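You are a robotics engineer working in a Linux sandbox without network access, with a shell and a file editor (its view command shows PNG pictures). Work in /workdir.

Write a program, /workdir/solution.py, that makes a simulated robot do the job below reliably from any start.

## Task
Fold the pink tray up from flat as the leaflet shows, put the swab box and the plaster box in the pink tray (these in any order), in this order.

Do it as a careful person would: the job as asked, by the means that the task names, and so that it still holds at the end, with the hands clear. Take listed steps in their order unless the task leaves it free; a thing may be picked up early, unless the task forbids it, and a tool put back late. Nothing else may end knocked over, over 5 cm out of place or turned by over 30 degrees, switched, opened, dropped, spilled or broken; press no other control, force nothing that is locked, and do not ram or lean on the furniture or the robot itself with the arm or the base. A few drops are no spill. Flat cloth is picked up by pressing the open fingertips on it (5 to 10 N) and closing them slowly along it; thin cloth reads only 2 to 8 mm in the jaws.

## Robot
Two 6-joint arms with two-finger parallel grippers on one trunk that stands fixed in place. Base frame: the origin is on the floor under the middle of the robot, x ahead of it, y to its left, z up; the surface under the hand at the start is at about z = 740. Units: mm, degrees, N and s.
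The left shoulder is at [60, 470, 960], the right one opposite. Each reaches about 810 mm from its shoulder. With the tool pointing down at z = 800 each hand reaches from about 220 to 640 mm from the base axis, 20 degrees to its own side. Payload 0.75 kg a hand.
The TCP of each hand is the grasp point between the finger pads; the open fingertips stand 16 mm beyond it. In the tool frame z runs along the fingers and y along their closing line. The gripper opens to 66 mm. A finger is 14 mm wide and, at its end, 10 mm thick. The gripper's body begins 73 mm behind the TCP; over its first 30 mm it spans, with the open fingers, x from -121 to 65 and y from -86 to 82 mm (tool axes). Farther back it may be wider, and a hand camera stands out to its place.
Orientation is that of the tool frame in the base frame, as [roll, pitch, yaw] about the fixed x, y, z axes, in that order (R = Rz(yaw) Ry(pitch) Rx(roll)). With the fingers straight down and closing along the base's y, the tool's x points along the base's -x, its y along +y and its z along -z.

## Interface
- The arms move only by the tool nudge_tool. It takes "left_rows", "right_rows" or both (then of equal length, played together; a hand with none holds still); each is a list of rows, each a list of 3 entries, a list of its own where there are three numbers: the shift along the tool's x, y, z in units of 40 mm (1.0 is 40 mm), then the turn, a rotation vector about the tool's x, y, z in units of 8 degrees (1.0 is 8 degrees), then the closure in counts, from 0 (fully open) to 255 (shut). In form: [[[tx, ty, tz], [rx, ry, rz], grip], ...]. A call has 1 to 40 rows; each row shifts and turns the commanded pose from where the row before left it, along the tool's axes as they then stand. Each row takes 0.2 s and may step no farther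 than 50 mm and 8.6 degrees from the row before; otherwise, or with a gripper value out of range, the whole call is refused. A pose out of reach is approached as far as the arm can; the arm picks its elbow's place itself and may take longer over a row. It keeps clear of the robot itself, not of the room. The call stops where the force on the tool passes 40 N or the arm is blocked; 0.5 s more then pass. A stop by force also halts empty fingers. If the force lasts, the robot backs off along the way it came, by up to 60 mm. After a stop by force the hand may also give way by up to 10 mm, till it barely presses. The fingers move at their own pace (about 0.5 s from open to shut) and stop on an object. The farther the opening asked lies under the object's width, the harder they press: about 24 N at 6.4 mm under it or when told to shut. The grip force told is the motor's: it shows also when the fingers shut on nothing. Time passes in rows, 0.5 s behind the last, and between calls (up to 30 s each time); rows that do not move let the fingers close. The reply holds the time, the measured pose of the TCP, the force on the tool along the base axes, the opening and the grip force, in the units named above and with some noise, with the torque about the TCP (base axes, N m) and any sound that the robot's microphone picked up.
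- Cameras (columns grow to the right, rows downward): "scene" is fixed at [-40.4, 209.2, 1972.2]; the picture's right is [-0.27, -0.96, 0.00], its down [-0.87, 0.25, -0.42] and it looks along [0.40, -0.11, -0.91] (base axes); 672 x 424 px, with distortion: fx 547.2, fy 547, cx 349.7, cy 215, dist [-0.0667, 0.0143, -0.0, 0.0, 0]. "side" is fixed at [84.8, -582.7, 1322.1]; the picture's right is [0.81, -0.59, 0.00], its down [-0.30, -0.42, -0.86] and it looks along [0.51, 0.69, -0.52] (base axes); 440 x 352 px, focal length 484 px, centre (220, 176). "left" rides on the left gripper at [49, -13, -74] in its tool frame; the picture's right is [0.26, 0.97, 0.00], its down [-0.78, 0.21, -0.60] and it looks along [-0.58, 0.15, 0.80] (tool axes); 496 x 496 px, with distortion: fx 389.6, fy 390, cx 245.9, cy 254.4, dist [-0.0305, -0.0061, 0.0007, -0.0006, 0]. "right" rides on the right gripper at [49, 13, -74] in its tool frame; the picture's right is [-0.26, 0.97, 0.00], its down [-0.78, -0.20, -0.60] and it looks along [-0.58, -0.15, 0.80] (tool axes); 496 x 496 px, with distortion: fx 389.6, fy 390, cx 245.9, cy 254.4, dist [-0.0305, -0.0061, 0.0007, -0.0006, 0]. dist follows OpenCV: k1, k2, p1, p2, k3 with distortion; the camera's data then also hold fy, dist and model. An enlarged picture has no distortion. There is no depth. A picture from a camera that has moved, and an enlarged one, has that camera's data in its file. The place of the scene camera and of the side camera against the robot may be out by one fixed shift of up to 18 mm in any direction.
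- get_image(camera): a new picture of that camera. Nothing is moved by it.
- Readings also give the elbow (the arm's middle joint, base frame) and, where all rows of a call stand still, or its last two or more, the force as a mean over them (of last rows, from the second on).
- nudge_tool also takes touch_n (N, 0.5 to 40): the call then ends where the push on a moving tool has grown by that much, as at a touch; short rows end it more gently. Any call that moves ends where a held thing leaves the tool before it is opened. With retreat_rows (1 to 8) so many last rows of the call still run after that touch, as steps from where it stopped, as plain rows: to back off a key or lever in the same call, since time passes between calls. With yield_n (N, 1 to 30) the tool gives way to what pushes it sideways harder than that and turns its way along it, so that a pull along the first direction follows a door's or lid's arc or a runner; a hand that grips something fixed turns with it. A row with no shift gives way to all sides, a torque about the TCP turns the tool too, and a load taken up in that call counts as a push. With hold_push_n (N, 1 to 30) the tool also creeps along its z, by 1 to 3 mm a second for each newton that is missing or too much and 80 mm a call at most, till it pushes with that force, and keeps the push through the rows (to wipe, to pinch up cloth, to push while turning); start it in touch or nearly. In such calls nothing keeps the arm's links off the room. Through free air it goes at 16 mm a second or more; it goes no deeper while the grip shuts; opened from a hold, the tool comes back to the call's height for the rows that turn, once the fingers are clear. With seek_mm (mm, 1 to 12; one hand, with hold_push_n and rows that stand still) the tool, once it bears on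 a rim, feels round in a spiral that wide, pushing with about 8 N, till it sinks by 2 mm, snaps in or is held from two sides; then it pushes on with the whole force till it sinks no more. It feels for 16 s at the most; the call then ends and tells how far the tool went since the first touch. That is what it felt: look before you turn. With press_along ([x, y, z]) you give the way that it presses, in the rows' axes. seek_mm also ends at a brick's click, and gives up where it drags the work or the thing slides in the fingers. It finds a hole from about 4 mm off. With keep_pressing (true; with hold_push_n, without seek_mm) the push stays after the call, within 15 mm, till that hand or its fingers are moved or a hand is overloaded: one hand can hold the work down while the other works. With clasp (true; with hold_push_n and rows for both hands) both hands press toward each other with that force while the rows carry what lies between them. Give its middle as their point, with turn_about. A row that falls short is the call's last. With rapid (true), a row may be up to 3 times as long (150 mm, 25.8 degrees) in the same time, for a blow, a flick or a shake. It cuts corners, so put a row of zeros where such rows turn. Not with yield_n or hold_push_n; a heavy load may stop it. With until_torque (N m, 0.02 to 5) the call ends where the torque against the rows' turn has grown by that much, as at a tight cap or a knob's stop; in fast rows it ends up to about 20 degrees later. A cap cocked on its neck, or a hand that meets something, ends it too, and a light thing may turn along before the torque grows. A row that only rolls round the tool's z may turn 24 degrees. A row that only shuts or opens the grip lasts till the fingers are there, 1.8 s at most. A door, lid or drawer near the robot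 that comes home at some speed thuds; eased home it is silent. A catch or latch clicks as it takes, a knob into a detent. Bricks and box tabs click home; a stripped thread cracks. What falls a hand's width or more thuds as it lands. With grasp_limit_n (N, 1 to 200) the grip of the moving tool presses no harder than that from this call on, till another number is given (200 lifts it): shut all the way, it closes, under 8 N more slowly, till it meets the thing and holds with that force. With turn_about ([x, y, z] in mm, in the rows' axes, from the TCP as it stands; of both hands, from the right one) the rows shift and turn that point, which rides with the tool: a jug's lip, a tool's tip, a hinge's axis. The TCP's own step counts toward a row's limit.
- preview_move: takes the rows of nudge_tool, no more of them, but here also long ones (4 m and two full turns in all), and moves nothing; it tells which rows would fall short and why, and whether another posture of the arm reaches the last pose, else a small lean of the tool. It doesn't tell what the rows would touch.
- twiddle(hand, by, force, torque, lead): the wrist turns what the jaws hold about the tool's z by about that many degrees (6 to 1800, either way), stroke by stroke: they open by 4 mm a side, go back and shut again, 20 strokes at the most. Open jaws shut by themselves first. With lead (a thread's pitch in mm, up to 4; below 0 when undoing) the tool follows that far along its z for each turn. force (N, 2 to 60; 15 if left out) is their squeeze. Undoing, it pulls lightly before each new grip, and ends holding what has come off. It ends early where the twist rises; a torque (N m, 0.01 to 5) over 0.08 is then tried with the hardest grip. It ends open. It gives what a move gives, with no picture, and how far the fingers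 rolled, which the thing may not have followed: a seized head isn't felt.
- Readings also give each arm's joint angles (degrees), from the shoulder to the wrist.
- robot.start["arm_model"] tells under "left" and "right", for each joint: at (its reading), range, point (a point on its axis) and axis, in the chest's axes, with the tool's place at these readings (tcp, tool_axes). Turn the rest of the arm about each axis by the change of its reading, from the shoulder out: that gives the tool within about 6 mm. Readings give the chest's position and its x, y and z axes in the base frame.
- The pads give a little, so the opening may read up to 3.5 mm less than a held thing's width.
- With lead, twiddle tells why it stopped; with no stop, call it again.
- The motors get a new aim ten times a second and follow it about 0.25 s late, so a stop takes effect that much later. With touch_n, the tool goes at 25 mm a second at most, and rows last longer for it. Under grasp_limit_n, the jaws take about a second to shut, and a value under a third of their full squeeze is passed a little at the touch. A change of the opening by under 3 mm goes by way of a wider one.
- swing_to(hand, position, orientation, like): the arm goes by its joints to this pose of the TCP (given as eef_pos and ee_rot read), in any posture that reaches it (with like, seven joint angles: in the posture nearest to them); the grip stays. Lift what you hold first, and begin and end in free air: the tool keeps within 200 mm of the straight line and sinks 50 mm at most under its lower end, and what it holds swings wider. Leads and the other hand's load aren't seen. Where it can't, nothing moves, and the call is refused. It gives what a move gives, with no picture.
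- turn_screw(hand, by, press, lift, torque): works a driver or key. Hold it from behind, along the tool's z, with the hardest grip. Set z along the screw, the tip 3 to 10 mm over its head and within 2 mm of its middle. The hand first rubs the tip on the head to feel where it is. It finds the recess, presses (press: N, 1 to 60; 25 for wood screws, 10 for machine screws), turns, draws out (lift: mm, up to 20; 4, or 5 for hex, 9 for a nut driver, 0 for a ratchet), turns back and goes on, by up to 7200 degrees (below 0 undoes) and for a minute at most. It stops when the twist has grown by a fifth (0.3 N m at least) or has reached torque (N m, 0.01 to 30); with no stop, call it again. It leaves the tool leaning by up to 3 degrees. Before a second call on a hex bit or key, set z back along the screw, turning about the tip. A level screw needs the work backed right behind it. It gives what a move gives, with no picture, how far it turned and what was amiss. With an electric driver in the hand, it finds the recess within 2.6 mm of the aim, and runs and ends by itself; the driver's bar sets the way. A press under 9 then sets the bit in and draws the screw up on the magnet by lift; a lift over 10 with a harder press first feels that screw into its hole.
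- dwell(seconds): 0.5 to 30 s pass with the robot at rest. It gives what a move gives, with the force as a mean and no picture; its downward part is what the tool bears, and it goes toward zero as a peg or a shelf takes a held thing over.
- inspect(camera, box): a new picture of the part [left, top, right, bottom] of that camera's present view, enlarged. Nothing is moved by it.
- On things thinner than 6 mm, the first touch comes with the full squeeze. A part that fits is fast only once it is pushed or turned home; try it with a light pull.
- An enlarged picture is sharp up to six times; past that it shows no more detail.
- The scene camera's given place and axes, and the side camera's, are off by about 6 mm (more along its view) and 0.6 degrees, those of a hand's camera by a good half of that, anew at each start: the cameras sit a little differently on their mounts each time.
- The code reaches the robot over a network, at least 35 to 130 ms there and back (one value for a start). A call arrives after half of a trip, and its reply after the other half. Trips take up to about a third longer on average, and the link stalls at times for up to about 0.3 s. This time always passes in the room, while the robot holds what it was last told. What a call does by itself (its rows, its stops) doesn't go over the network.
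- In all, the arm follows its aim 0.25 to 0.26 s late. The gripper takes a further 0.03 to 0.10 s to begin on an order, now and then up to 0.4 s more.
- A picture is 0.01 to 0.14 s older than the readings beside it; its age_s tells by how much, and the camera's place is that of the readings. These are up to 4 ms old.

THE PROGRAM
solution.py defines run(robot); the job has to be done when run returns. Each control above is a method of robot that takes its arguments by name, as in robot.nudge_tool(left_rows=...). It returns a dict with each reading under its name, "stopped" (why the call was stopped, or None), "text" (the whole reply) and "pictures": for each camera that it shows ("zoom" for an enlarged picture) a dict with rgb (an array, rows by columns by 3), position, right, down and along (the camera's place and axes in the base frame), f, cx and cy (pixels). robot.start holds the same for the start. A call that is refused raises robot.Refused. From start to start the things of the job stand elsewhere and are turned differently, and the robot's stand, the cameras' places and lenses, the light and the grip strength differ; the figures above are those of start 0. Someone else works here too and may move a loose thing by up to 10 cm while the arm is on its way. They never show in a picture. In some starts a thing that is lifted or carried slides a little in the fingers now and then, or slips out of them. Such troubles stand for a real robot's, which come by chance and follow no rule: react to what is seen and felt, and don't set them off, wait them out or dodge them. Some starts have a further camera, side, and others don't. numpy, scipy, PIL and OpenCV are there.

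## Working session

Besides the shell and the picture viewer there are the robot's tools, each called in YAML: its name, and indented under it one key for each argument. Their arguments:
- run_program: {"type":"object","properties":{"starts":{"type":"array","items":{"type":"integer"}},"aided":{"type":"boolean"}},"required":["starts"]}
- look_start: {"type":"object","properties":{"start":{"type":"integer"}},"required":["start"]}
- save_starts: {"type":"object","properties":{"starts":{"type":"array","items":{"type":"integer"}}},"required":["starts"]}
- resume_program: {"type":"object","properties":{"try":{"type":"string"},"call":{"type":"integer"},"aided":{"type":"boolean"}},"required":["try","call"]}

Start 0 reads:
time: 0.0
left_eef_pos: [440.5, 275.0, 983.1]
left_ee_rot: [179.7, -0.6, -180.0]
left_contact_force: [0.0, 0.6, -1.4]
left_ft_torque: [0.0, 0.03, 0.0]
left_width: 66.3
left_grasp_force: 0.1
left_joint angles: [27.1, 14.9, 0.0, 85.1, 0.0, 80.7, 27.1]
left_elbow: [178.3, 409.7, 1237.3]
right_eef_pos: [280.8, -72.3, 1059.5]
right_ee_rot: [-179.3, -0.4, -179.8]
right_contact_force: [-0.4, 0.1, 0.3]
right_ft_torque: [-0.01, -0.03, -0.02]
right_width: 66.2
right_grasp_force: 0.1
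right_joint angles: [61.0, 20.3, 0.0, 62.4, 0.0, 98.2, 60.7]
right_elbow: [139.1, -329.0, 1222.7]
chest position: [0.1, -0.0, 960.0]
chest axes: [[1.0, 0.0004, 0.0], [-0.0004, 1.0, 0.0], [0.0, 0.0, 1.0]]
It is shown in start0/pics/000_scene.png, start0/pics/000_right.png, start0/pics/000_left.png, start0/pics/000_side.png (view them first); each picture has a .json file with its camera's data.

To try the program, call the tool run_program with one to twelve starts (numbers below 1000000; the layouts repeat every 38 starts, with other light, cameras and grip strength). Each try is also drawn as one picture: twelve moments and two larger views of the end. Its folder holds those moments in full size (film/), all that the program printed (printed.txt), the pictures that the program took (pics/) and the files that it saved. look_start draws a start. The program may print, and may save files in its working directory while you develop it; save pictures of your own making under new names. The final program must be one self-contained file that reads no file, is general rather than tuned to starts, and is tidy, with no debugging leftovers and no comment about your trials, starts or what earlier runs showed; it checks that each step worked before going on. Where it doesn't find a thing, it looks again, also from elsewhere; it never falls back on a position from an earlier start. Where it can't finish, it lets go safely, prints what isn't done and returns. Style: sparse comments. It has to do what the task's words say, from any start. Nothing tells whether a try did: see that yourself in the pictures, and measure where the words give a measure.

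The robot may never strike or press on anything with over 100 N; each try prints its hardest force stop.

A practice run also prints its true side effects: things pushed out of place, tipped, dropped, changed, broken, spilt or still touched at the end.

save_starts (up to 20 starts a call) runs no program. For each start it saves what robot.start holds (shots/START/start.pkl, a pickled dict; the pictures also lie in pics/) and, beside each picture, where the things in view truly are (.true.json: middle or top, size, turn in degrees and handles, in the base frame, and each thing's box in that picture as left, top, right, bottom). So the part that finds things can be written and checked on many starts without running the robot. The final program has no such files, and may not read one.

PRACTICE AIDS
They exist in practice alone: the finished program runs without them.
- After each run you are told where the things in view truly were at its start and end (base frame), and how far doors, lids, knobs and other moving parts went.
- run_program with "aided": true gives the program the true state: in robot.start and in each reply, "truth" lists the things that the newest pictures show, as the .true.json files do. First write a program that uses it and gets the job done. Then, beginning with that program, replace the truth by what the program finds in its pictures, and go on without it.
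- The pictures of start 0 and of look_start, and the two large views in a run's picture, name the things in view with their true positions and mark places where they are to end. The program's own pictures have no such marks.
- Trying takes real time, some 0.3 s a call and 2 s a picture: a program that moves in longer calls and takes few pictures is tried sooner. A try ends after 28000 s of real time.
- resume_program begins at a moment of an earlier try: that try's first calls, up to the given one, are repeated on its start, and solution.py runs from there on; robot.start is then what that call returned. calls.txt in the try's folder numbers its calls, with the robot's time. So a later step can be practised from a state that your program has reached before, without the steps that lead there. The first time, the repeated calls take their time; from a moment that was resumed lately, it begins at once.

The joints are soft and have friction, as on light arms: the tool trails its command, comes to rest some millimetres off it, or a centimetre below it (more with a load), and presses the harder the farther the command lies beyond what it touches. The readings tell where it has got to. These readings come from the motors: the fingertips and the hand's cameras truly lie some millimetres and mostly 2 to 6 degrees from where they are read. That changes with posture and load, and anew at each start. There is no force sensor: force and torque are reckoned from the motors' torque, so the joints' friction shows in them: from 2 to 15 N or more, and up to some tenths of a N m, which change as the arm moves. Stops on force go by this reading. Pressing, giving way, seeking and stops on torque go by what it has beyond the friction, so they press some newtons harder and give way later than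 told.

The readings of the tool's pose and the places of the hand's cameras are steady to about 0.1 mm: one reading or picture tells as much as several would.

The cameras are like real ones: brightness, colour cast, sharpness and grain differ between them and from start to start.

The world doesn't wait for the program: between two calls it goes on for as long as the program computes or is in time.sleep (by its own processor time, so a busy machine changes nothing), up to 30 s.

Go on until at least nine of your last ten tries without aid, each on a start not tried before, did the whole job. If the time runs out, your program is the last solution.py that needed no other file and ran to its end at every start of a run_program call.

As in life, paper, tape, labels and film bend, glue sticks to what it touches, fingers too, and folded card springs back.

```bash
cd /workdir; ls -laR . | head -60; for f in start0/pics/*.json; do echo $f; cat $f; echo; done; nproc; free -g; python3 -V
```

```text
.:
total 16
drwxr-xr-x  4 agent agent 4096 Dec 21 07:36 .
drwxr-xr-x 22 root  root  4096 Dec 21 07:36 ..
drwxr-xr-x  2 agent agent 4096 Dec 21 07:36 pics
drwxr-xr-x  3 agent agent 4096 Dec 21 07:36 start0

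./pics:
total 8
drwxr-xr-x 2 agent agent 4096 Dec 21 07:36 .
drwxr-xr-x 4 agent agent 4096 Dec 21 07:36 ..

./start0:
total 12
drwxr-xr-x 3 agent agent 4096 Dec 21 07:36 .
drwxr-xr-x 4 agent agent 4096 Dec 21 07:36 ..
drwxr-xr-x 2 agent agent 4096 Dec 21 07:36 pics

./start0/pics:
total 1164
drwxr-xr-x 2 agent agent   4096 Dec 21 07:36 .
drwxr-xr-x 3 agent agent   4096 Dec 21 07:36 ..
-rw-r--r-- 1 agent agent    275 Jan  1  1970 000_left.json
-rw-r--r-- 1 agent agent 279518 Jan  1  1970 000_left.png
-rw-r--r-- 1 agent agent    277 Jan  1  1970 000_right.json
-rw-r--r-- 1 agent agent 296867 Jan  1  1970 000_right.png
-rw-r--r-- 1 agent agent    268 Jan  1  1970 000_scene.json
-rw-r--r-- 1 agent agent 362691 Jan  1  1970 000_scene.png
-rw-r--r-- 1 agent agent    193 Jan  1  1970 000_side.json
-rw-r--r-- 1 agent agent 220712 Jan  1  1970 000_side.png
start0/pics/000_left.json
{"position": [392.9, 262.9, 1058.2], "right": [-0.255, 0.9669, 0.0071], "down": [0.7809, 0.2017, 0.5912], "along": [0.5702, 0.1563, -0.8065], "f": 389.6, "cx": 245.9, "cy": 254.4, "fy": 390.0, "dist": [-0.0305, -0.0061, 0.0007, -0.0006, 0], "model": "radial", "age_s": 0.017}
start0/pics/000_right.json
{"position": [232.3, -58.8, 1132.6], "right": [0.2528, 0.9674, -0.0129], "down": [0.7796, -0.1957, 0.5949], "along": [0.573, -0.1605, -0.8038], "f": 389.6, "cx": 245.9, "cy": 254.4, "fy": 390.0, "dist": [-0.0305, -0.0061, 0.0007, -0.0006, 0], "model": "radial", "age_s": 0.036}
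start0/pics/000_scene.json
{"position": [-40.4, 209.2, 1972.2], "right": [-0.2743, -0.9616, 0.0], "down": [-0.8742, 0.2494, -0.4167], "along": [0.4008, -0.1143, -0.909], "f": 547.2, "cx": 349.7, "cy": 215.0, "fy": 547.0, "dist": [-0.0667, 0.0143, -0.0, 0.0, 0], "model": "radial", "age_s": 0.03}
start0/pics/000_side.json
{"position": [84.8, -582.7, 1322.1], "right": [0.807, -0.5906, 0.0], "down": [-0.305, -0.4168, -0.8563], "along": [0.5057, 0.691, -0.5165], "f": 483.6, "cx": 220.0, "cy": 176.0, "age_s": 0.029}
2
               total        used        free      shared  buff/cache   available
Mem:               3           0           3           0           0           3
Swap:              0           0           0
Python 3.13.15
```

View /workdir/start0/pics/000_scene.png

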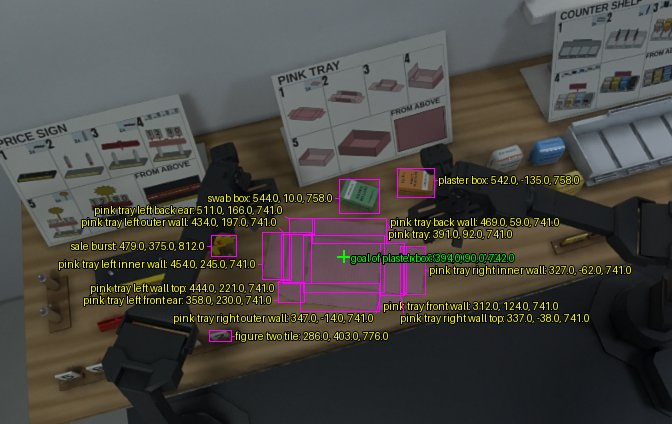

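View /workdir/start0/pics/000_right.png

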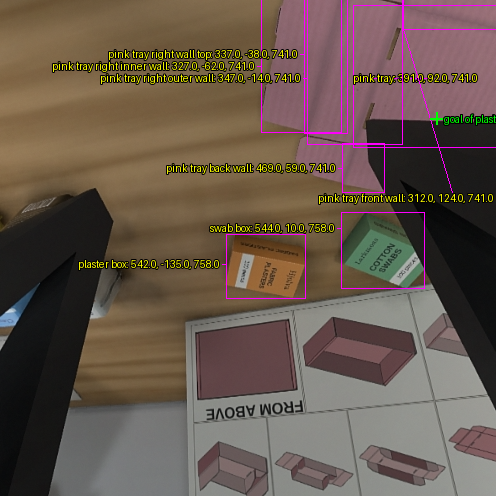

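View /workdir/start0/pics/000_left.png

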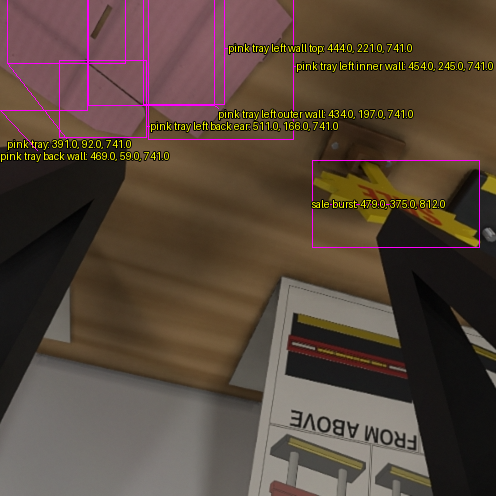

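View /workdir/start0/pics/000_side.png

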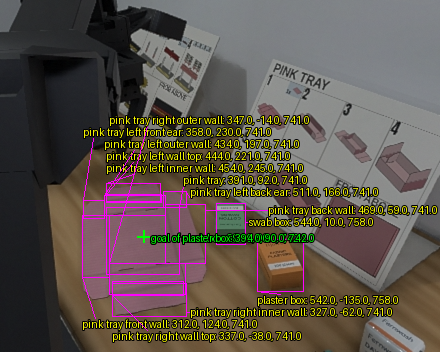

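save_starts:
  starts: [0,1,2,3,4,5,6,7,8,9,10,11,12,13,14,15,16,17,18,19]

```text
shots/0: start.pkl, pics/000_scene.true.json, pics/000_right.true.json, pics/000_left.true.json, pics/000_side.true.json
shots/1: start.pkl, pics/000_scene.true.json, pics/000_right.true.json, pics/000_left.true.json, pics/000_side.true.json
shots/2: start.pkl, pics/000_scene.true.json, pics/000_right.true.json, pics/000_left.true.json, pics/000_side.true.json
shots/3: start.pkl, pics/000_scene.true.json, pics/000_right.true.json, pics/000_left.true.json, pics/000_side.true.json
shots/4: start.pkl, pics/000_scene.true.json, pics/000_right.true.json, pics/000_left.true.json, pics/000_side.true.json
shots/5: start.pkl, pics/000_scene.true.json, pics/000_right.true.json, pics/000_left.true.json, pics/000_side.true.json
shots/6: start.pkl, pics/000_scene.true.json, pics/000_right.true.json, pics/000_left.true.json, pics/000_side.true.json
shots/7: start.pkl, pics/000_scene.true.json, pics/000_right.true.json, pics/000_left.true.json, pics/000_side.true.json
shots/8: start.pkl, pics/000_scene.true.json, pics/000_right.true.json, pics/000_left.true.json, pics/000_side.true.json
shots/9: start.pkl, pics/000_scene.true.json, pics/000_right.true.json, pics/000_left.true.json, pics/000_side.true.json
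shots/10: start.pkl, pics/000_scene.true.json, pics/000_right.true.json, pics/000_left.true.json, pics/000_side.true.json
shots/11: start.pkl, pics/000_scene.true.json, pics/000_right.true.json, pics/000_left.true.json, pics/000_side.true.json
shots/12: start.pkl, pics/000_scene.true.json, pics/000_right.true.json, pics/000_left.true.json, pics/000_side.true.json
shots/13: start.pkl, pics/000_scene.true.json, pics/000_right.true.json, pics/000_left.true.json, pics/000_side.true.json
shots/14: start.pkl, pics/000_scene.true.json, pics/000_right.true.json, pics/000_left.true.json, pics/000_side.true.json
shots/15: start.pkl, pics/000_scene.true.json, pics/000_right.true.json, pics/000_left.true.json, pics/000_side.true.json
shots/16: start.pkl, pics/000_scene.true.json, pics/000_right.true.json, pics/000_left.true.json, pics/000_side.true.json
shots/17: start.pkl, pics/000_scene.true.json, pics/000_right.true.json, pics/000_left.true.json, pics/000_side.true.json
shots/18: start.pkl, pics/000_scene.true.json, pics/000_right.true.json, pics/000_left.true.json, pics/000_side.true.json
shots/19: start.pkl, pics/000_scene.true.json, pics/000_right.true.json, pics/000_left.true.json, pics/000_side.true.json
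```

save_starts:
  starts: [20,21,22,23,24,25,26,27,28,29,30,31,32,33,34,35,36,37]

```text
shots/20: start.pkl, pics/000_scene.true.json, pics/000_right.true.json, pics/000_left.true.json, pics/000_side.true.json
shots/21: start.pkl, pics/000_scene.true.json, pics/000_right.true.json, pics/000_left.true.json, pics/000_side.true.json
shots/22: start.pkl, pics/000_scene.true.json, pics/000_right.true.json, pics/000_left.true.json, pics/000_side.true.json
shots/23: start.pkl, pics/000_scene.true.json, pics/000_right.true.json, pics/000_left.true.json, pics/000_side.true.json
shots/24: start.pkl, pics/000_scene.true.json, pics/000_right.true.json, pics/000_left.true.json, pics/000_side.true.json
shots/25: start.pkl, pics/000_scene.true.json, pics/000_right.true.json, pics/000_left.true.json, pics/000_side.true.json
shots/26: start.pkl, pics/000_scene.true.json, pics/000_right.true.json, pics/000_left.true.json, pics/000_side.true.json
shots/27: start.pkl, pics/000_scene.true.json, pics/000_right.true.json, pics/000_left.true.json, pics/000_side.true.json
shots/28: start.pkl, pics/000_scene.true.json, pics/000_right.true.json, pics/000_left.true.json, pics/000_side.true.json
shots/29: start.pkl, pics/000_scene.true.json, pics/000_right.true.json, pics/000_left.true.json, pics/000_side.true.json
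shots/30: start.pkl, pics/000_scene.true.json, pics/000_right.true.json, pics/000_left.true.json, pics/000_side.true.json
shots/31: start.pkl, pics/000_scene.true.json, pics/000_right.true.json, pics/000_left.true.json, pics/000_side.true.json
shots/32: start.pkl, pics/000_scene.true.json, pics/000_right.true.json, pics/000_left.true.json, pics/000_side.true.json
shots/33: start.pkl, pics/000_scene.true.json, pics/000_right.true.json, pics/000_left.true.json, pics/000_side.true.json
shots/34: start.pkl, pics/000_scene.true.json, pics/000_right.true.json, pics/000_left.true.json, pics/000_side.true.json
shots/35: start.pkl, pics/000_scene.true.json, pics/000_right.true.json, pics/000_left.true.json, pics/000_side.true.json
shots/36: start.pkl, pics/000_scene.true.json, pics/000_right.true.json, pics/000_left.true.json, pics/000_side.true.json
shots/37: start.pkl, pics/000_scene.true.json, pics/000_right.true.json, pics/000_left.true.json, pics/000_side.true.json
```

```bash
cd /workdir; ls -la shots/0 shots/0/pics; cat shots/0/pics/000_scene.true.json; echo; python3 -c "
import pickle
d=pickle.load(open('shots/0/start.pkl','rb'))
for k,v in d.items():
    if k=='pictures':
        for c,p in v.items(): print(c,{a:(b.shape if hasattr(b,'shape') else b) for a,b in p.items()})
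    else: print(k,':',v)
"; pip list 2>/dev/null
```

```text
shots/0:
total 2748
drwxr-xr-x  3 agent agent    4096 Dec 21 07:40 .
drwxr-xr-x 40 agent agent    4096 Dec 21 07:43 ..
drwxr-xr-x  2 agent agent    4096 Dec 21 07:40 pics
-rw-r--r--  1 agent agent 2800848 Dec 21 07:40 start.pkl

shots/0/pics:
total 1156
drwxr-xr-x 2 agent agent   4096 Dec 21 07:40 .
drwxr-xr-x 3 agent agent   4096 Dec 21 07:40 ..
-rw-r--r-- 1 agent agent    275 Jan  1  1970 000_left.json
-rw-r--r-- 1 agent agent 282720 Jan  1  1970 000_left.png
-rw-r--r-- 1 agent agent   3025 Jan  1  1970 000_left.true.json
-rw-r--r-- 1 agent agent    277 Jan  1  1970 000_right.json
-rw-r--r-- 1 agent agent 292846 Jan  1  1970 000_right.png
-rw-r--r-- 1 agent agent   3059 Jan  1  1970 000_right.true.json
-rw-r--r-- 1 agent agent    268 Jan  1  1970 000_scene.json
-rw-r--r-- 1 agent agent 348521 Jan  1  1970 000_scene.png
-rw-r--r-- 1 agent agent   3269 Jan  1  1970 000_scene.true.json
-rw-r--r-- 1 agent agent    193 Jan  1  1970 000_side.json
-rw-r--r-- 1 agent agent 206942 Jan  1  1970 000_side.png
-rw-r--r-- 1 agent agent   3209 Jan  1  1970 000_side.true.json
{"time_s": 0.0, "things": [{"name": "pink tray", "centre": [391.0, 92.0, 741.0], "size": [181.0, 122.0, 2.0], "yaw": -112.0, "tilt": 0, "foot_top_z": [740.0, 742.0], "box": [303, 235, 384, 292]}, {"name": "swab box", "centre": [544.0, 10.0, 758.0], "size": [54.0, 86.0, 36.0], "yaw": 144.0, "tilt": 0, "foot_top_z": [740.0, 776.0], "box": [339, 179, 379, 213]}, {"name": "pink tray inside", "top": [394.0, 90.0, 742.0], "size": [142.0, 96.0], "yaw": -112.0}, {"name": "plaster box", "centre": [542.0, -135.0, 758.0], "size": [54.0, 86.0, 36.0], "yaw": -24.0, "tilt": 0, "foot_top_z": [740.0, 776.0], "box": [397, 168, 434, 197]}, {"name": "sale burst", "centre":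 [479.0, 375.0, 812.0], "size": [112.0, 4.0, 129.0], "yaw": -90.0, "tilt": 2, "foot_top_z": [748.0, 877.0], "box": [211, 235, 236, 256]}, {"name": "pink tray left inner wall", "centre": [454.0, 245.0, 741.0], "handles": [[460.0, 259.0, 741.0]], "moves": "turns", "axis": [0.92, -0.38, 0.0], "pivot": [445.0, 223.0, 741.0], "now": 0.0, "shut_open": [90.0, 0.0], "box": [262, 232, 289, 279]}, {"name": "pink tray left wall top", "centre": [444.0, 221.0, 741.0], "moves": "turns", "axis": [0.92, -0.38, 0.0], "pivot": [443.0, 219.0, 741.0], "now": 0.0, "shut_open": [90.0, 0.0], "box": [281, 234, 291, 280]}, {"name": "pink tray left outer wall", "centre": [434.0, 197.0, 741.0], "moves": "turns", "axis": [0.92, -0.38, 0.0], "pivot": [425.0, 176.0, 741.0], "now": 0.0, "shut_open": [90.0, 0.0], "box": [283, 232, 311, 283]}, {"name": "pink tray left front ear", "centre": [358.0, 230.0, 741.0], "handles": [[370.0, 249.0, 741.0]], "moves": "turns", "axis": [0.92, -0.38, 0.0], "pivot": [346.0, 206.0, 741.0], "now": 0.0, "shut_open": [90.0, 0.0], "box": [278, 282, 304, 302]}, {"name": "pink tray left back ear", "centre": [511.0, 166.0, 741.0], "handles": [[516.0, 188.0, 741.0]], "moves": "turns", "axis": [0.92, -0.38, 0.0], "pivot": [503.0, 141.0, 741.0], "now": 0.0, "shut_open": [90.0, 0.0], "box": [289, 218, 314, 234]}, {"name": "figure two tile", "centre": [286.0, 403.0, 776.0], "size": [36.0, 5.0, 56.0], "yaw": -90.0, "tilt": 0, "foot_top_z": [748.0, 804.0], "box": [209, 330, 231, 341]}, {"name": "pink tray front wall", "centre": [312.0, 124.0, 741.0], "moves": "turns", "axis": [0.38, 0.92, 0.0], "pivot": [334.0, 115.0, 741.0], "now": 0.0, "shut_open": [90.0, 0.0], "box": [300, 283, 379, 311]}, {"name": "pink tray right inner wall", "centre": [327.0, -62.0, 741.0], "handles": [[321.0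, -76.0, 741.0]], "moves": "turns", "axis": [-0.92, 0.38, 0.0], "pivot": [336.0, -40.0, 741.0], "now": 0.0, "shut_open": [90.0, 0.0], "box": [403, 246, 425, 294]}, {"name": "pink tray back wall", "centre": [469.0, 59.0, 741.0], "moves": "turns", "axis": [-0.38, -0.92, 0.0], "pivot": [447.0, 68.0, 741.0], "now": -0.0, "shut_open": [90.0, 0.0], "box": [312, 218, 386, 243]}, {"name": "pink tray right wall top", "centre": [337.0, -38.0, 741.0], "moves": "turns", "axis": [-0.92, 0.38, 0.0], "pivot": [338.0, -36.0, 741.0], "now": 0.0, "shut_open": [90.0, 0.0], "box": [400, 246, 406, 293]}, {"name": "pink tray right outer wall", "centre": [347.0, -14.0, 741.0], "moves": "turns", "axis": [-0.92, 0.38, 0.0], "pivot": [356.0, 8.0, 741.0], "now": 0.0, "shut_open": [90.0, 0.0], "box": [380, 243, 404, 295]}]}
stopped : None
text : time: 0.0
left_eef_pos: [440.5, 275.0, 983.1]
left_ee_rot: [179.7, -0.6, -180.0]
left_contact_force: [0.0, 0.6, -1.4]
left_ft_torque: [0.0, 0.03, 0.0]
left_width: 66.3
left_grasp_force: 0.1
left_joint angles: [27.1, 14.9, 0.0, 85.1, 0.0, 80.7, 27.1]
left_elbow: [178.3, 409.7, 1237.3]
right_eef_pos: [280.8, -72.3, 1059.5]
right_ee_rot: [-179.3, -0.4, -179.8]
right_contact_force: [-0.4, 0.1, 0.3]
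right_ft_torque: [-0.01, -0.03, -0.02]
right_width: 66.2
right_grasp_force: 0.1
right_joint angles: [61.0, 20.3, 0.0, 62.4, 0.0, 98.2, 60.7]
right_elbow: [139.1, -329.0, 1222.7]
chest position: [0.1, -0.0, 960.0]
chest axes: [[1.0, 0.0004, 0.0], [-0.0004, 1.0, 0.0], [0.0, 0.0, 1.0]]
time : 0.0
left_eef_pos : [440.5, 275.0, 983.1]
left_ee_rot : [179.7, -0.6, -180.0]
left_contact_force : [0.0, 0.6, -1.4]
left_ft_torque : [0.0, 0.03, 0.0]
left_width : 66.3
left_grasp_force : 0.1
left_joint angles : [27.1, 14.9, 0.0, 85.1, 0.0, 80.7, 27.1]
left_elbow : [178.3, 409.7, 1237.3]
right_eef_pos : [280.8, -72.3, 1059.5]
right_ee_rot : [-179.3, -0.4, -179.8]
right_contact_force : [-0.4, 0.1, 0.3]
right_ft_torque : [-0.01, -0.03, -0.02]
right_width : 66.2
right_grasp_force : 0.1
right_joint angles : [61.0, 20.3, 0.0, 62.4, 0.0, 98.2, 60.7]
right_elbow : [139.1, -329.0, 1222.7]
chest position : [0.1, -0.0, 960.0]
chest axes : [[1.0, 0.0004, 0.0], [-0.0004, 1.0, 0.0], [0.0, 0.0, 1.0]]
scene {'position': (3,), 'right': (3,), 'down': (3,), 'along': (3,), 'f': 547.2, 'cx': 349.7, 'cy': 215.0, 'fy': 547.0, 'dist': (5,), 'model': 'radial', 'age_s': 0.03, 'rgb': (424, 672, 3)}
right {'position': (3,), 'right': (3,), 'down': (3,), 'along': (3,), 'f': 389.6, 'cx': 245.9, 'cy': 254.4, 'fy': 390.0, 'dist': (5,), 'model': 'radial', 'age_s': 0.036, 'rgb': (496, 496, 3)}
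left {'position': (3,), 'right': (3,), 'down': (3,), 'along': (3,), 'f': 389.6, 'cx': 245.9, 'cy': 254.4, 'fy': 390.0, 'dist': (5,), 'model': 'radial', 'age_s': 0.017, 'rgb': (496, 496, 3)}
side {'position': (3,), 'right': (3,), 'down': (3,), 'along': (3,), 'f': 483.6, 'cx': 220.0, 'cy': 176.0, 'age_s': 0.029, 'rgb': (352, 440, 3)}
arm_model : {'left': {'at': [27.15, 14.86, 0.0, 85.07, 0.03, 80.75, 27.07], 'range': [[-175.0, 175.0], [-104.0, 70.0], [0.0, 0.0], [2.0, 178.0], [-175.0, 175.0], [-105.0, 126.0], [-175.0, 175.0]], 'point': [[60.0, 470.0, -48.0], [60.0, 470.0, 0.0], [60.0, 470.0, 0.0], [179.7, 408.6, 274.7], [355.0, 318.8, 240.2], [442.6, 273.8, 223.0], [441.5, 274.3, 118.2]], 'axis': [[0.0, 0.0, -1.0], [0.4562, 0.8899, 0.0], [0.0, 0.0, 0.0], [0.4562, 0.8899, 0.0], [-0.8765, 0.4494, 0.1724], [0.4562, 0.8899, -0.0005], [0.0107, -0.0049, 0.9999]], 'slides': [False, False, False, False, False, False, False], 'tcp': [440.6, 274.8, 23.2], 'tool_axes': [[-1.0, 0.0005, 0.0099], [0.0005, 1.0, 0.0049], [-0.0099, 0.0049, -0.9999]]}, 'right': {'at': [60.95, 20.29, 0.0, 62.37, 0.04, 98.16, 60.68], 'range': [[-175.0, 175.0], [-104.0, 70.0], [0.0, 0.0], [2.0, 178.0], [-175.0, 175.0], [-105.0, 126.0], [-175.0, 175.0]], 'point': [[60.0, -470.0, -48.1], [60.0, -470.0, 0.0], [60.0, -470.0, 0.0], [137.6, -330.2, 260.7], [233.9, -156.8, 286.3], [282.1, -70.1, 299.1], [281.3, -71.4, 194.4]], 'axis': [[0.0, 0.0, 1.0], [-0.8742, 0.4856, 0.0], [0.0, 0.0, 0.0], [-0.8742, 0.4856, 0.0], [0.4816, 0.867, 0.1279], [-0.8742, 0.4855, 0.0007], [-0.0075, -0.0121, -0.9999]], 'slides': [False, False, False, False, False, False, False], 'tcp': [280.7, -72.5, 99.4], 'tool_axes': [[-1.0, -0.0039, 0.0068], [-0.004, 0.9999, -0.0121], [-0.0067, -0.0121, -0.9999]]}}
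```

View /workdir/shots/0/pics/000_scene.png

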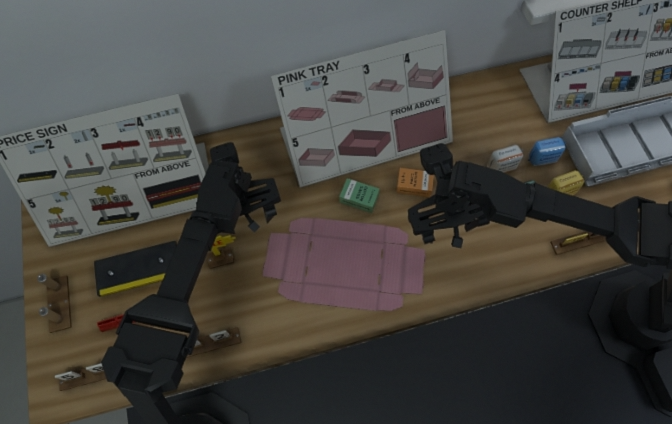

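```bash
cd /workdir; mkdir -p tools view; cat > tools/starts.py <<'E'
import json,pickle,glob,numpy as np
for s in range(38):
    d=pickle.load(open(f'shots/{s}/start.pkl','rb'))
    th={}
    for f in glob.glob(f'shots/{s}/pics/*.true.json'):
        for t in json.load(open(f))['things']: th[t['name']]=t
    def g(n):
        t=th.get(n)
        return None if t is None else (t['centre'],t.get('size'),t.get('yaw'))
    print(s,list(d['pictures']), g('pink tray'),g('swab box'),g('plaster box'), d['chest position'], [n for n in th if not n.startswith('pink tray') and n not in('swab box','plaster box')])
E
python3 tools/starts.py
python3 -c "
from PIL import Image
for k in range(4):
    im=Image.new('RGB',(672*3,424*4))
    for i in range(12):
        s=k*12+i
        if s<38: im.paste(Image.open(f'shots/{s}/pics/000_scene.png').resize((672,424)),((i%3)*672,(i//3)*424))
    im.save(f'view/m{k}.png')
"
```

```text
0 ['scene', 'right', 'left', 'side'] ([391.0, 92.0, 741.0], [181.0, 122.0, 2.0], -112.0) ([544.0, 10.0, 758.0], [54.0, 86.0, 36.0], 144.0) ([542.0, -135.0, 758.0], [54.0, 86.0, 36.0], -24.0) [0.1, -0.0, 960.0] ['sale burst', 'figure two tile']
1 ['scene', 'right', 'left', 'side'] ([359.0, 70.0, 741.0], [181.0, 122.0, 2.0], -70.0) ([532.0, 4.0, 758.0], [54.0, 86.0, 36.0], -9.0) ([559.0, -166.0, 758.0], [54.0, 86.0, 36.0], 4.0) [0.1, -0.1, 960.0] ['sale burst', 'figure two tile']
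2 ['scene', 'right', 'left', 'side'] ([371.0, 73.0, 741.0], [181.0, 122.0, 2.0], -122.0) ([528.0, -28.0, 758.0], [54.0, 86.0, 36.0], 172.0) ([536.0, -208.0, 758.0], [54.0, 86.0, 36.0], -13.0) [-0.1, -0.1, 960.0] ['sale burst']
3 ['scene', 'right', 'left', 'side'] ([364.0, -29.0, 741.0], [181.0, 122.0, 2.0], -122.0) ([549.0, 246.0, 758.0], [54.0, 86.0, 36.0], 117.0) ([580.0, 50.0, 758.0], [54.0, 86.0, 36.0], 173.0) [0.0, -0.2, 960.1] ['black travel pack']
4 ['scene', 'right', 'left', 'side'] ([392.0, 139.0, 741.0], [181.0, 122.0, 2.0], -86.0) ([551.0, 132.0, 758.0], [54.0, 86.0, 36.0], -73.0) ([499.0, -157.0, 758.0], [54.0, 86.0, 36.0], 115.0) [-0.1, -0.1, 960.0] ['sale burst']
5 ['scene', 'right', 'left', 'side'] ([388.0, -109.0, 741.0], [181.0, 122.0, 2.0], -85.0) ([585.0, 66.0, 758.0], [54.0, 86.0, 36.0], -7.0) ([600.0, -97.0, 758.0], [54.0, 86.0, 36.0], 159.0) [-0.1, 0.0, 960.0] []
6 ['scene', 'right', 'left', 'side'] ([328.0, 20.0, 741.0], [181.0, 122.0, 2.0], 63.0) ([537.0, 87.0, 758.0], [54.0, 86.0, 36.0], -66.0) ([531.0, -84.0, 758.0], [54.0, 86.0, 36.0], 91.0) [0.2, 0.1, 960.1] ['sale burst', 'figure two tile']
7 ['scene', 'right', 'left', 'side'] ([367.0, -144.0, 741.0], [181.0, 122.0, 2.0], -101.0) ([546.0, 101.0, 758.0], [54.0, 86.0, 36.0], 156.0) ([548.0, -116.0, 758.0], [54.0, 86.0, 36.0], -57.0) [-0.0, -0.0, 959.8] ['black travel pack', 'sale burst']
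8 ['scene', 'right', 'left', 'side'] ([354.0, 76.0, 741.0], [181.0, 122.0, 2.0], -81.0) ([545.0, 64.0, 758.0], [54.0, 86.0, 36.0], 47.0) ([553.0, -143.0, 758.0], [54.0, 86.0, 36.0], 126.0) [0.2, 0.1, 960.0] ['sale burst', 'black travel pack', 'figure two tile']
9 ['scene', 'right', 'left', 'side'] ([388.0, -63.0, 741.0], [181.0, 122.0, 2.0], -84.0) ([555.0, 19.0, 758.0], [54.0, 86.0, 36.0], -125.0) ([556.0, -103.0, 758.0], [54.0, 86.0, 36.0], -127.0) [0.0, 0.0, 960.1] ['sale burst', 'figure two tile']
10 ['scene', 'right', 'left', 'side'] ([391.0, 129.0, 741.0], [181.0, 122.0, 2.0], -95.0) ([550.0, 213.0, 758.0], [54.0, 86.0, 36.0], 10.0) ([544.0, 72.0, 758.0], [54.0, 86.0, 36.0], 67.0) [0.1, 0.0, 959.9] ['black travel pack']
11 ['scene', 'right', 'left', 'side'] ([367.0, 128.0, 741.0], [181.0, 122.0, 2.0], -88.0) ([558.0, 120.0, 758.0], [54.0, 86.0, 36.0], -52.0) ([545.0, -33.0, 758.0], [54.0, 86.0, 36.0], 4.0) [-0.0, -0.1, 960.2] ['sale burst', 'figure two tile', 'black lane ticket', 'yellow travel pack', 'shelf tray leaflet', 'figure seven tile']
12 ['scene', 'right', 'left', 'side'] ([389.0, 95.0, 741.0], [181.0, 122.0, 2.0], -88.0) ([557.0, -110.0, 758.0], [54.0, 86.0, 36.0], 163.0) ([548.0, 32.0, 758.0], [54.0, 86.0, 36.0], -142.0) [0.1, 0.1, 960.0] ['black travel pack', 'sale burst']
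13 ['scene', 'right', 'left', 'side'] ([369.0, 39.0, 741.0], [181.0, 122.0, 2.0], -67.0) ([544.0, 183.0, 758.0], [54.0, 86.0, 36.0], -110.0) ([522.0, -125.0, 759.0], [54.0, 86.0, 36.0], -160.0) [-0.1, -0.0, 959.9] ['sale burst']
14 ['scene', 'right', 'left', 'side'] ([383.0, 65.0, 741.0], [181.0, 122.0, 2.0], -102.0) ([555.0, -41.0, 758.0], [54.0, 86.0, 36.0], -81.0) ([546.0, -174.0, 758.0], [54.0, 86.0, 36.0], 124.0) [-0.1, 0.0, 959.9] ['sale burst', 'figure two tile']
15 ['scene', 'right', 'left', 'side'] ([367.0, -139.0, 741.0], [181.0, 122.0, 2.0], -104.0) ([483.0, 199.0, 758.0], [54.0, 86.0, 36.0], -98.0) ([552.0, -85.0, 758.0], [54.0, 86.0, 36.0], -21.0) [0.0, -0.0, 960.0] ['black travel pack']
16 ['scene', 'right', 'left', 'side'] ([396.0, -9.0, 741.0], [181.0, 122.0, 2.0], -80.0) ([585.0, 146.0, 758.0], [54.0, 86.0, 36.0], 137.0) ([600.0, -189.0, 758.0], [54.0, 86.0, 36.0], -21.0) [0.2, 0.3, 960.0] ['black travel pack', 'figure rail', 'white travel pack']
17 ['scene', 'right', 'left', 'side'] ([338.0, 67.0, 741.0], [181.0, 122.0, 2.0], -93.0) ([541.0, 120.0, 758.0], [54.0, 86.0, 36.0], -21.0) ([519.0, -92.0, 758.0], [54.0, 86.0, 36.0], -67.0) [0.1, -0.0, 960.0] ['black travel pack']
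18 ['scene', 'right', 'left', 'side'] ([386.0, 134.0, 741.0], [181.0, 122.0, 2.0], -71.0) ([544.0, 174.0, 758.0], [54.0, 86.0, 36.0], -35.0) ([548.0, -107.0, 758.0], [54.0, 86.0, 36.0], 131.0) [0.1, -0.0, 960.0] ['sale burst', 'figure two tile']
19 ['scene', 'right', 'left', 'side'] ([335.0, 64.0, 741.0], [181.0, 122.0, 2.0], -92.0) ([539.0, 120.0, 758.0], [54.0, 86.0, 36.0], -162.0) ([538.0, -89.0, 758.0], [54.0, 86.0, 36.0], -69.0) [0.2, -0.1, 960.0] ['sale burst']
20 ['scene', 'right', 'left', 'side'] ([408.0, 102.0, 741.0], [181.0, 122.0, 2.0], -80.0) ([543.0, 122.0, 759.0], [54.0, 86.0, 36.0], 175.0) ([526.0, -83.0, 759.0], [54.0, 86.0, 36.0], 62.0) [-0.1, 0.1, 960.1] ['black lane ticket', 'sale burst', 'yellow travel pack']
21 ['scene', 'right', 'left', 'side'] ([314.0, 29.0, 741.0], [181.0, 122.0, 2.0], 85.0) ([542.0, -38.0, 758.0], [54.0, 86.0, 36.0], 85.0) ([554.0, -221.0, 758.0], [54.0, 86.0, 36.0], 5.0) [0.1, 0.1, 959.9] ['black travel pack', 'white travel pack', 'sale burst']
22 ['scene', 'right', 'left', 'side'] ([457.0, 3.0, 741.0], [181.0, 122.0, 2.0], -103.0) ([582.0, 194.0, 759.0], [54.0, 86.0, 36.0], -26.0) ([567.0, -179.0, 758.0], [54.0, 86.0, 36.0], -13.0) [-0.0, 0.1, 959.9] ['black lane ticket', 'sale burst', 'figure two tile']
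23 ['scene', 'right', 'left', 'side'] ([406.0, 127.0, 741.0], [181.0, 122.0, 2.0], -86.0) ([553.0, 203.0, 758.0], [54.0, 86.0, 36.0], -86.0) ([551.0, 88.0, 758.0], [54.0, 86.0, 36.0], -5.0) [-0.0, -0.0, 959.9] ['sale burst']
24 ['scene', 'right', 'left', 'side'] ([382.0, 10.0, 741.0], [181.0, 122.0, 2.0], -110.0) ([553.0, 126.0, 759.0], [54.0, 86.0, 36.0], 99.0) ([550.0, -156.0, 758.0], [54.0, 86.0, 36.0], 138.0) [0.2, 0.1, 960.0] ['black travel pack', 'white travel pack']
25 ['scene', 'right', 'left', 'side'] ([353.0, 67.0, 741.0], [181.0, 122.0, 2.0], 59.0) ([557.0, 129.0, 758.0], [54.0, 86.0, 36.0], 161.0) ([488.0, -118.0, 758.0], [54.0, 86.0, 36.0], -97.0) [-0.1, -0.1, 960.1] ['sale burst']
26 ['scene', 'right', 'left', 'side'] ([366.0, 109.0, 741.0], [181.0, 122.0, 2.0], -53.0) ([545.0, 125.0, 758.0], [54.0, 86.0, 36.0], -59.0) ([507.0, -159.0, 758.0], [54.0, 86.0, 36.0], -20.0) [0.1, 0.2, 960.0] ['sale burst', 'figure two tile']
27 ['scene', 'right', 'left', 'side'] ([382.0, 91.0, 741.0], [181.0, 122.0, 2.0], -83.0) ([536.0, 254.0, 758.0], [54.0, 86.0, 36.0], 89.0) ([570.0, 6.0, 758.0], [54.0, 86.0, 36.0], -3.0) [-0.0, 0.0, 960.0] ['sale burst']
28 ['scene', 'right', 'left', 'side'] ([417.0, -59.0, 741.0], [181.0, 122.0, 2.0], -58.0) ([613.0, 89.0, 758.0], [54.0, 86.0, 36.0], -171.0) ([599.0, -103.0, 759.0], [54.0, 86.0, 36.0], 59.0) [-0.1, -0.0, 960.0] ['figure zero tile', 'figure rail']
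29 ['scene', 'right', 'left', 'side'] ([401.0, 109.0, 741.0], [181.0, 122.0, 2.0], -109.0) ([558.0, 20.0, 758.0], [54.0, 86.0, 36.0], -12.0) ([517.0, 282.0, 760.0], [54.0, 86.0, 36.0], -180.0) [0.0, 0.0, 960.1] ['sale burst', 'black lane ticket', 'yellow travel pack', 'figure two tile', 'blue travel pack', 'figure seven tile', 'yellow lane ticket', 'figure zero tile']
30 ['scene', 'right', 'left', 'side'] ([363.0, 93.0, 741.0], [181.0, 122.0, 2.0], -67.0) ([560.0, 295.0, 758.0], [54.0, 86.0, 36.0], 131.0) ([458.0, -156.0, 758.0], [54.0, 86.0, 36.0], 21.0) [-0.1, 0.2, 960.1] ['sale burst', 'figure two tile', 'figure seven tile']
31 ['scene', 'right', 'left', 'side'] ([437.0, 82.0, 741.0], [181.0, 122.0, 2.0], -96.0) ([598.0, 88.0, 758.0], [54.0, 86.0, 36.0], 51.0) ([597.0, -104.0, 758.0], [54.0, 86.0, 36.0], 86.0) [-0.0, 0.0, 960.1] ['sale burst', 'figure two tile']
32 ['scene', 'right', 'left', 'side'] ([401.0, 155.0, 741.0], [181.0, 122.0, 2.0], -117.0) ([551.0, 65.0, 758.0], [54.0, 86.0, 36.0], 0.0) ([506.0, -156.0, 758.0], [54.0, 86.0, 36.0], 109.0) [-0.1, -0.1, 960.0] ['sale burst', 'figure two tile', 'black travel pack']
33 ['scene', 'right', 'left', 'side'] ([403.0, 104.0, 741.0], [181.0, 122.0, 2.0], -97.0) ([553.0, 305.0, 758.0], [54.0, 86.0, 36.0], -5.0) ([484.0, -65.0, 759.0], [54.0, 86.0, 36.0], -176.0) [0.1, 0.0, 960.1] ['black travel pack']
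34 ['scene', 'right', 'left', 'side'] ([354.0, -38.0, 741.0], [181.0, 122.0, 2.0], 72.0) ([515.0, 249.0, 758.0], [54.0, 86.0, 36.0], 131.0) ([562.0, 6.0, 758.0], [54.0, 86.0, 36.0], 167.0) [-0.0, -0.0, 960.0] ['sale burst']
35 ['scene', 'right', 'left', 'side'] ([347.0, 49.0, 741.0], [181.0, 122.0, 2.0], -86.0) ([551.0, 192.0, 758.0], [54.0, 86.0, 36.0], -23.0) ([548.0, -106.0, 758.0], [54.0, 86.0, 36.0], -126.0) [0.0, -0.0, 959.9] ['sale burst']
36 ['scene', 'right', 'left', 'side'] ([333.0, 180.0, 741.0], [181.0, 122.0, 2.0], -109.0) ([553.0, 210.0, 758.0], [54.0, 86.0, 36.0], 123.0) ([549.0, -45.0, 758.0], [54.0, 86.0, 36.0], 109.0) [0.0, 0.2, 960.2] ['sale burst', 'figure two tile']
37 ['scene', 'right', 'left', 'side'] ([401.0, 144.0, 741.0], [181.0, 122.0, 2.0], -86.0) ([501.0, 333.0, 758.0], [54.0, 86.0, 36.0], 54.0) ([513.0, -16.0, 759.0], [54.0, 86.0, 36.0], 3.0) [-0.0, -0.2, 960.1] ['sale burst', 'black lane ticket', 'yellow travel pack', 'blue travel pack', 'figure two tile', 'yellow lane ticket']
```

View /workdir/view/m0.png

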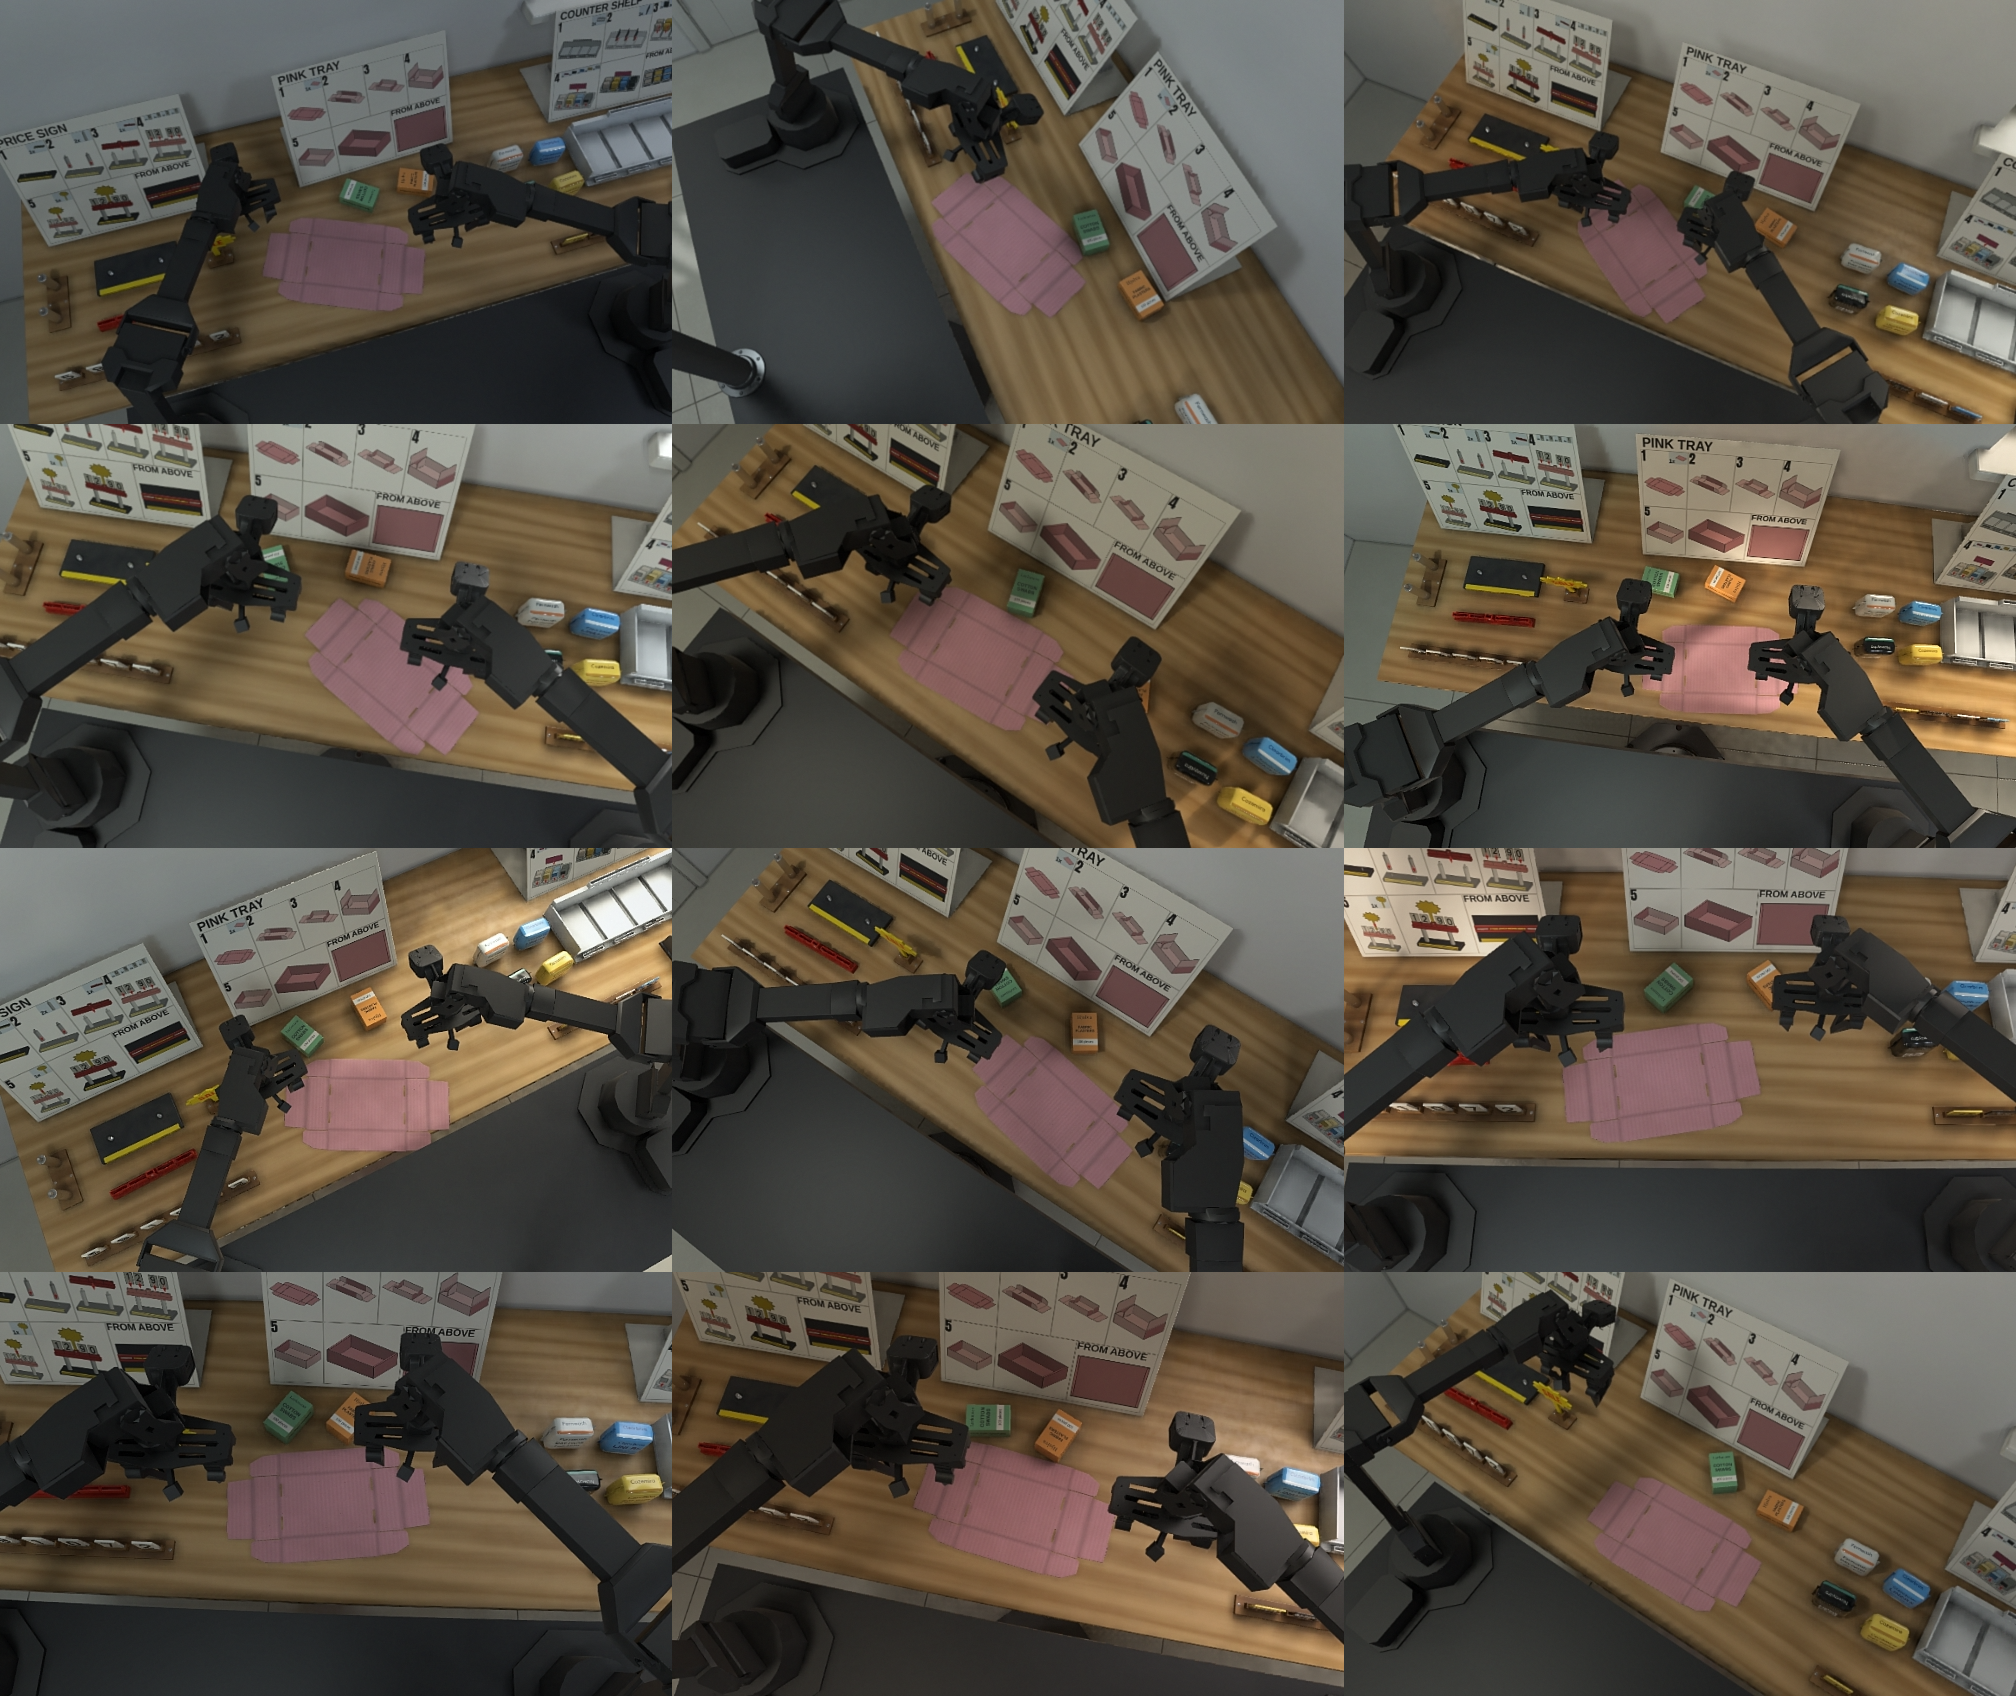

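```bash
cd /workdir; cat > solution.py <<'E'
import numpy as np
def run(robot):
    print(robot.start.keys())
    print(robot.start.get('truth'))
    print([a for a in dir(robot)])
    for cam,box in [('scene',[265,25,460,190]),('scene',[280,85,370,135]),('scene',[360,50,450,110]),('scene',[285,125,400,180]),('scene',[255,205,435,320]),('scene',[258,215,340,310]),('scene',[400,135,520,255]),('side',[70,170,230,330]),('side',[240,80,440,280])]:
        r=robot.inspect(camera=cam,box=box)
        p=r['pictures']['zoom']
        print(r['time'] if 'time' in r else None, {k:(v.shape if k=='rgb' else v) for k,v in p.items()})
    print(r['text'])
E
```

```text
(no output)
```

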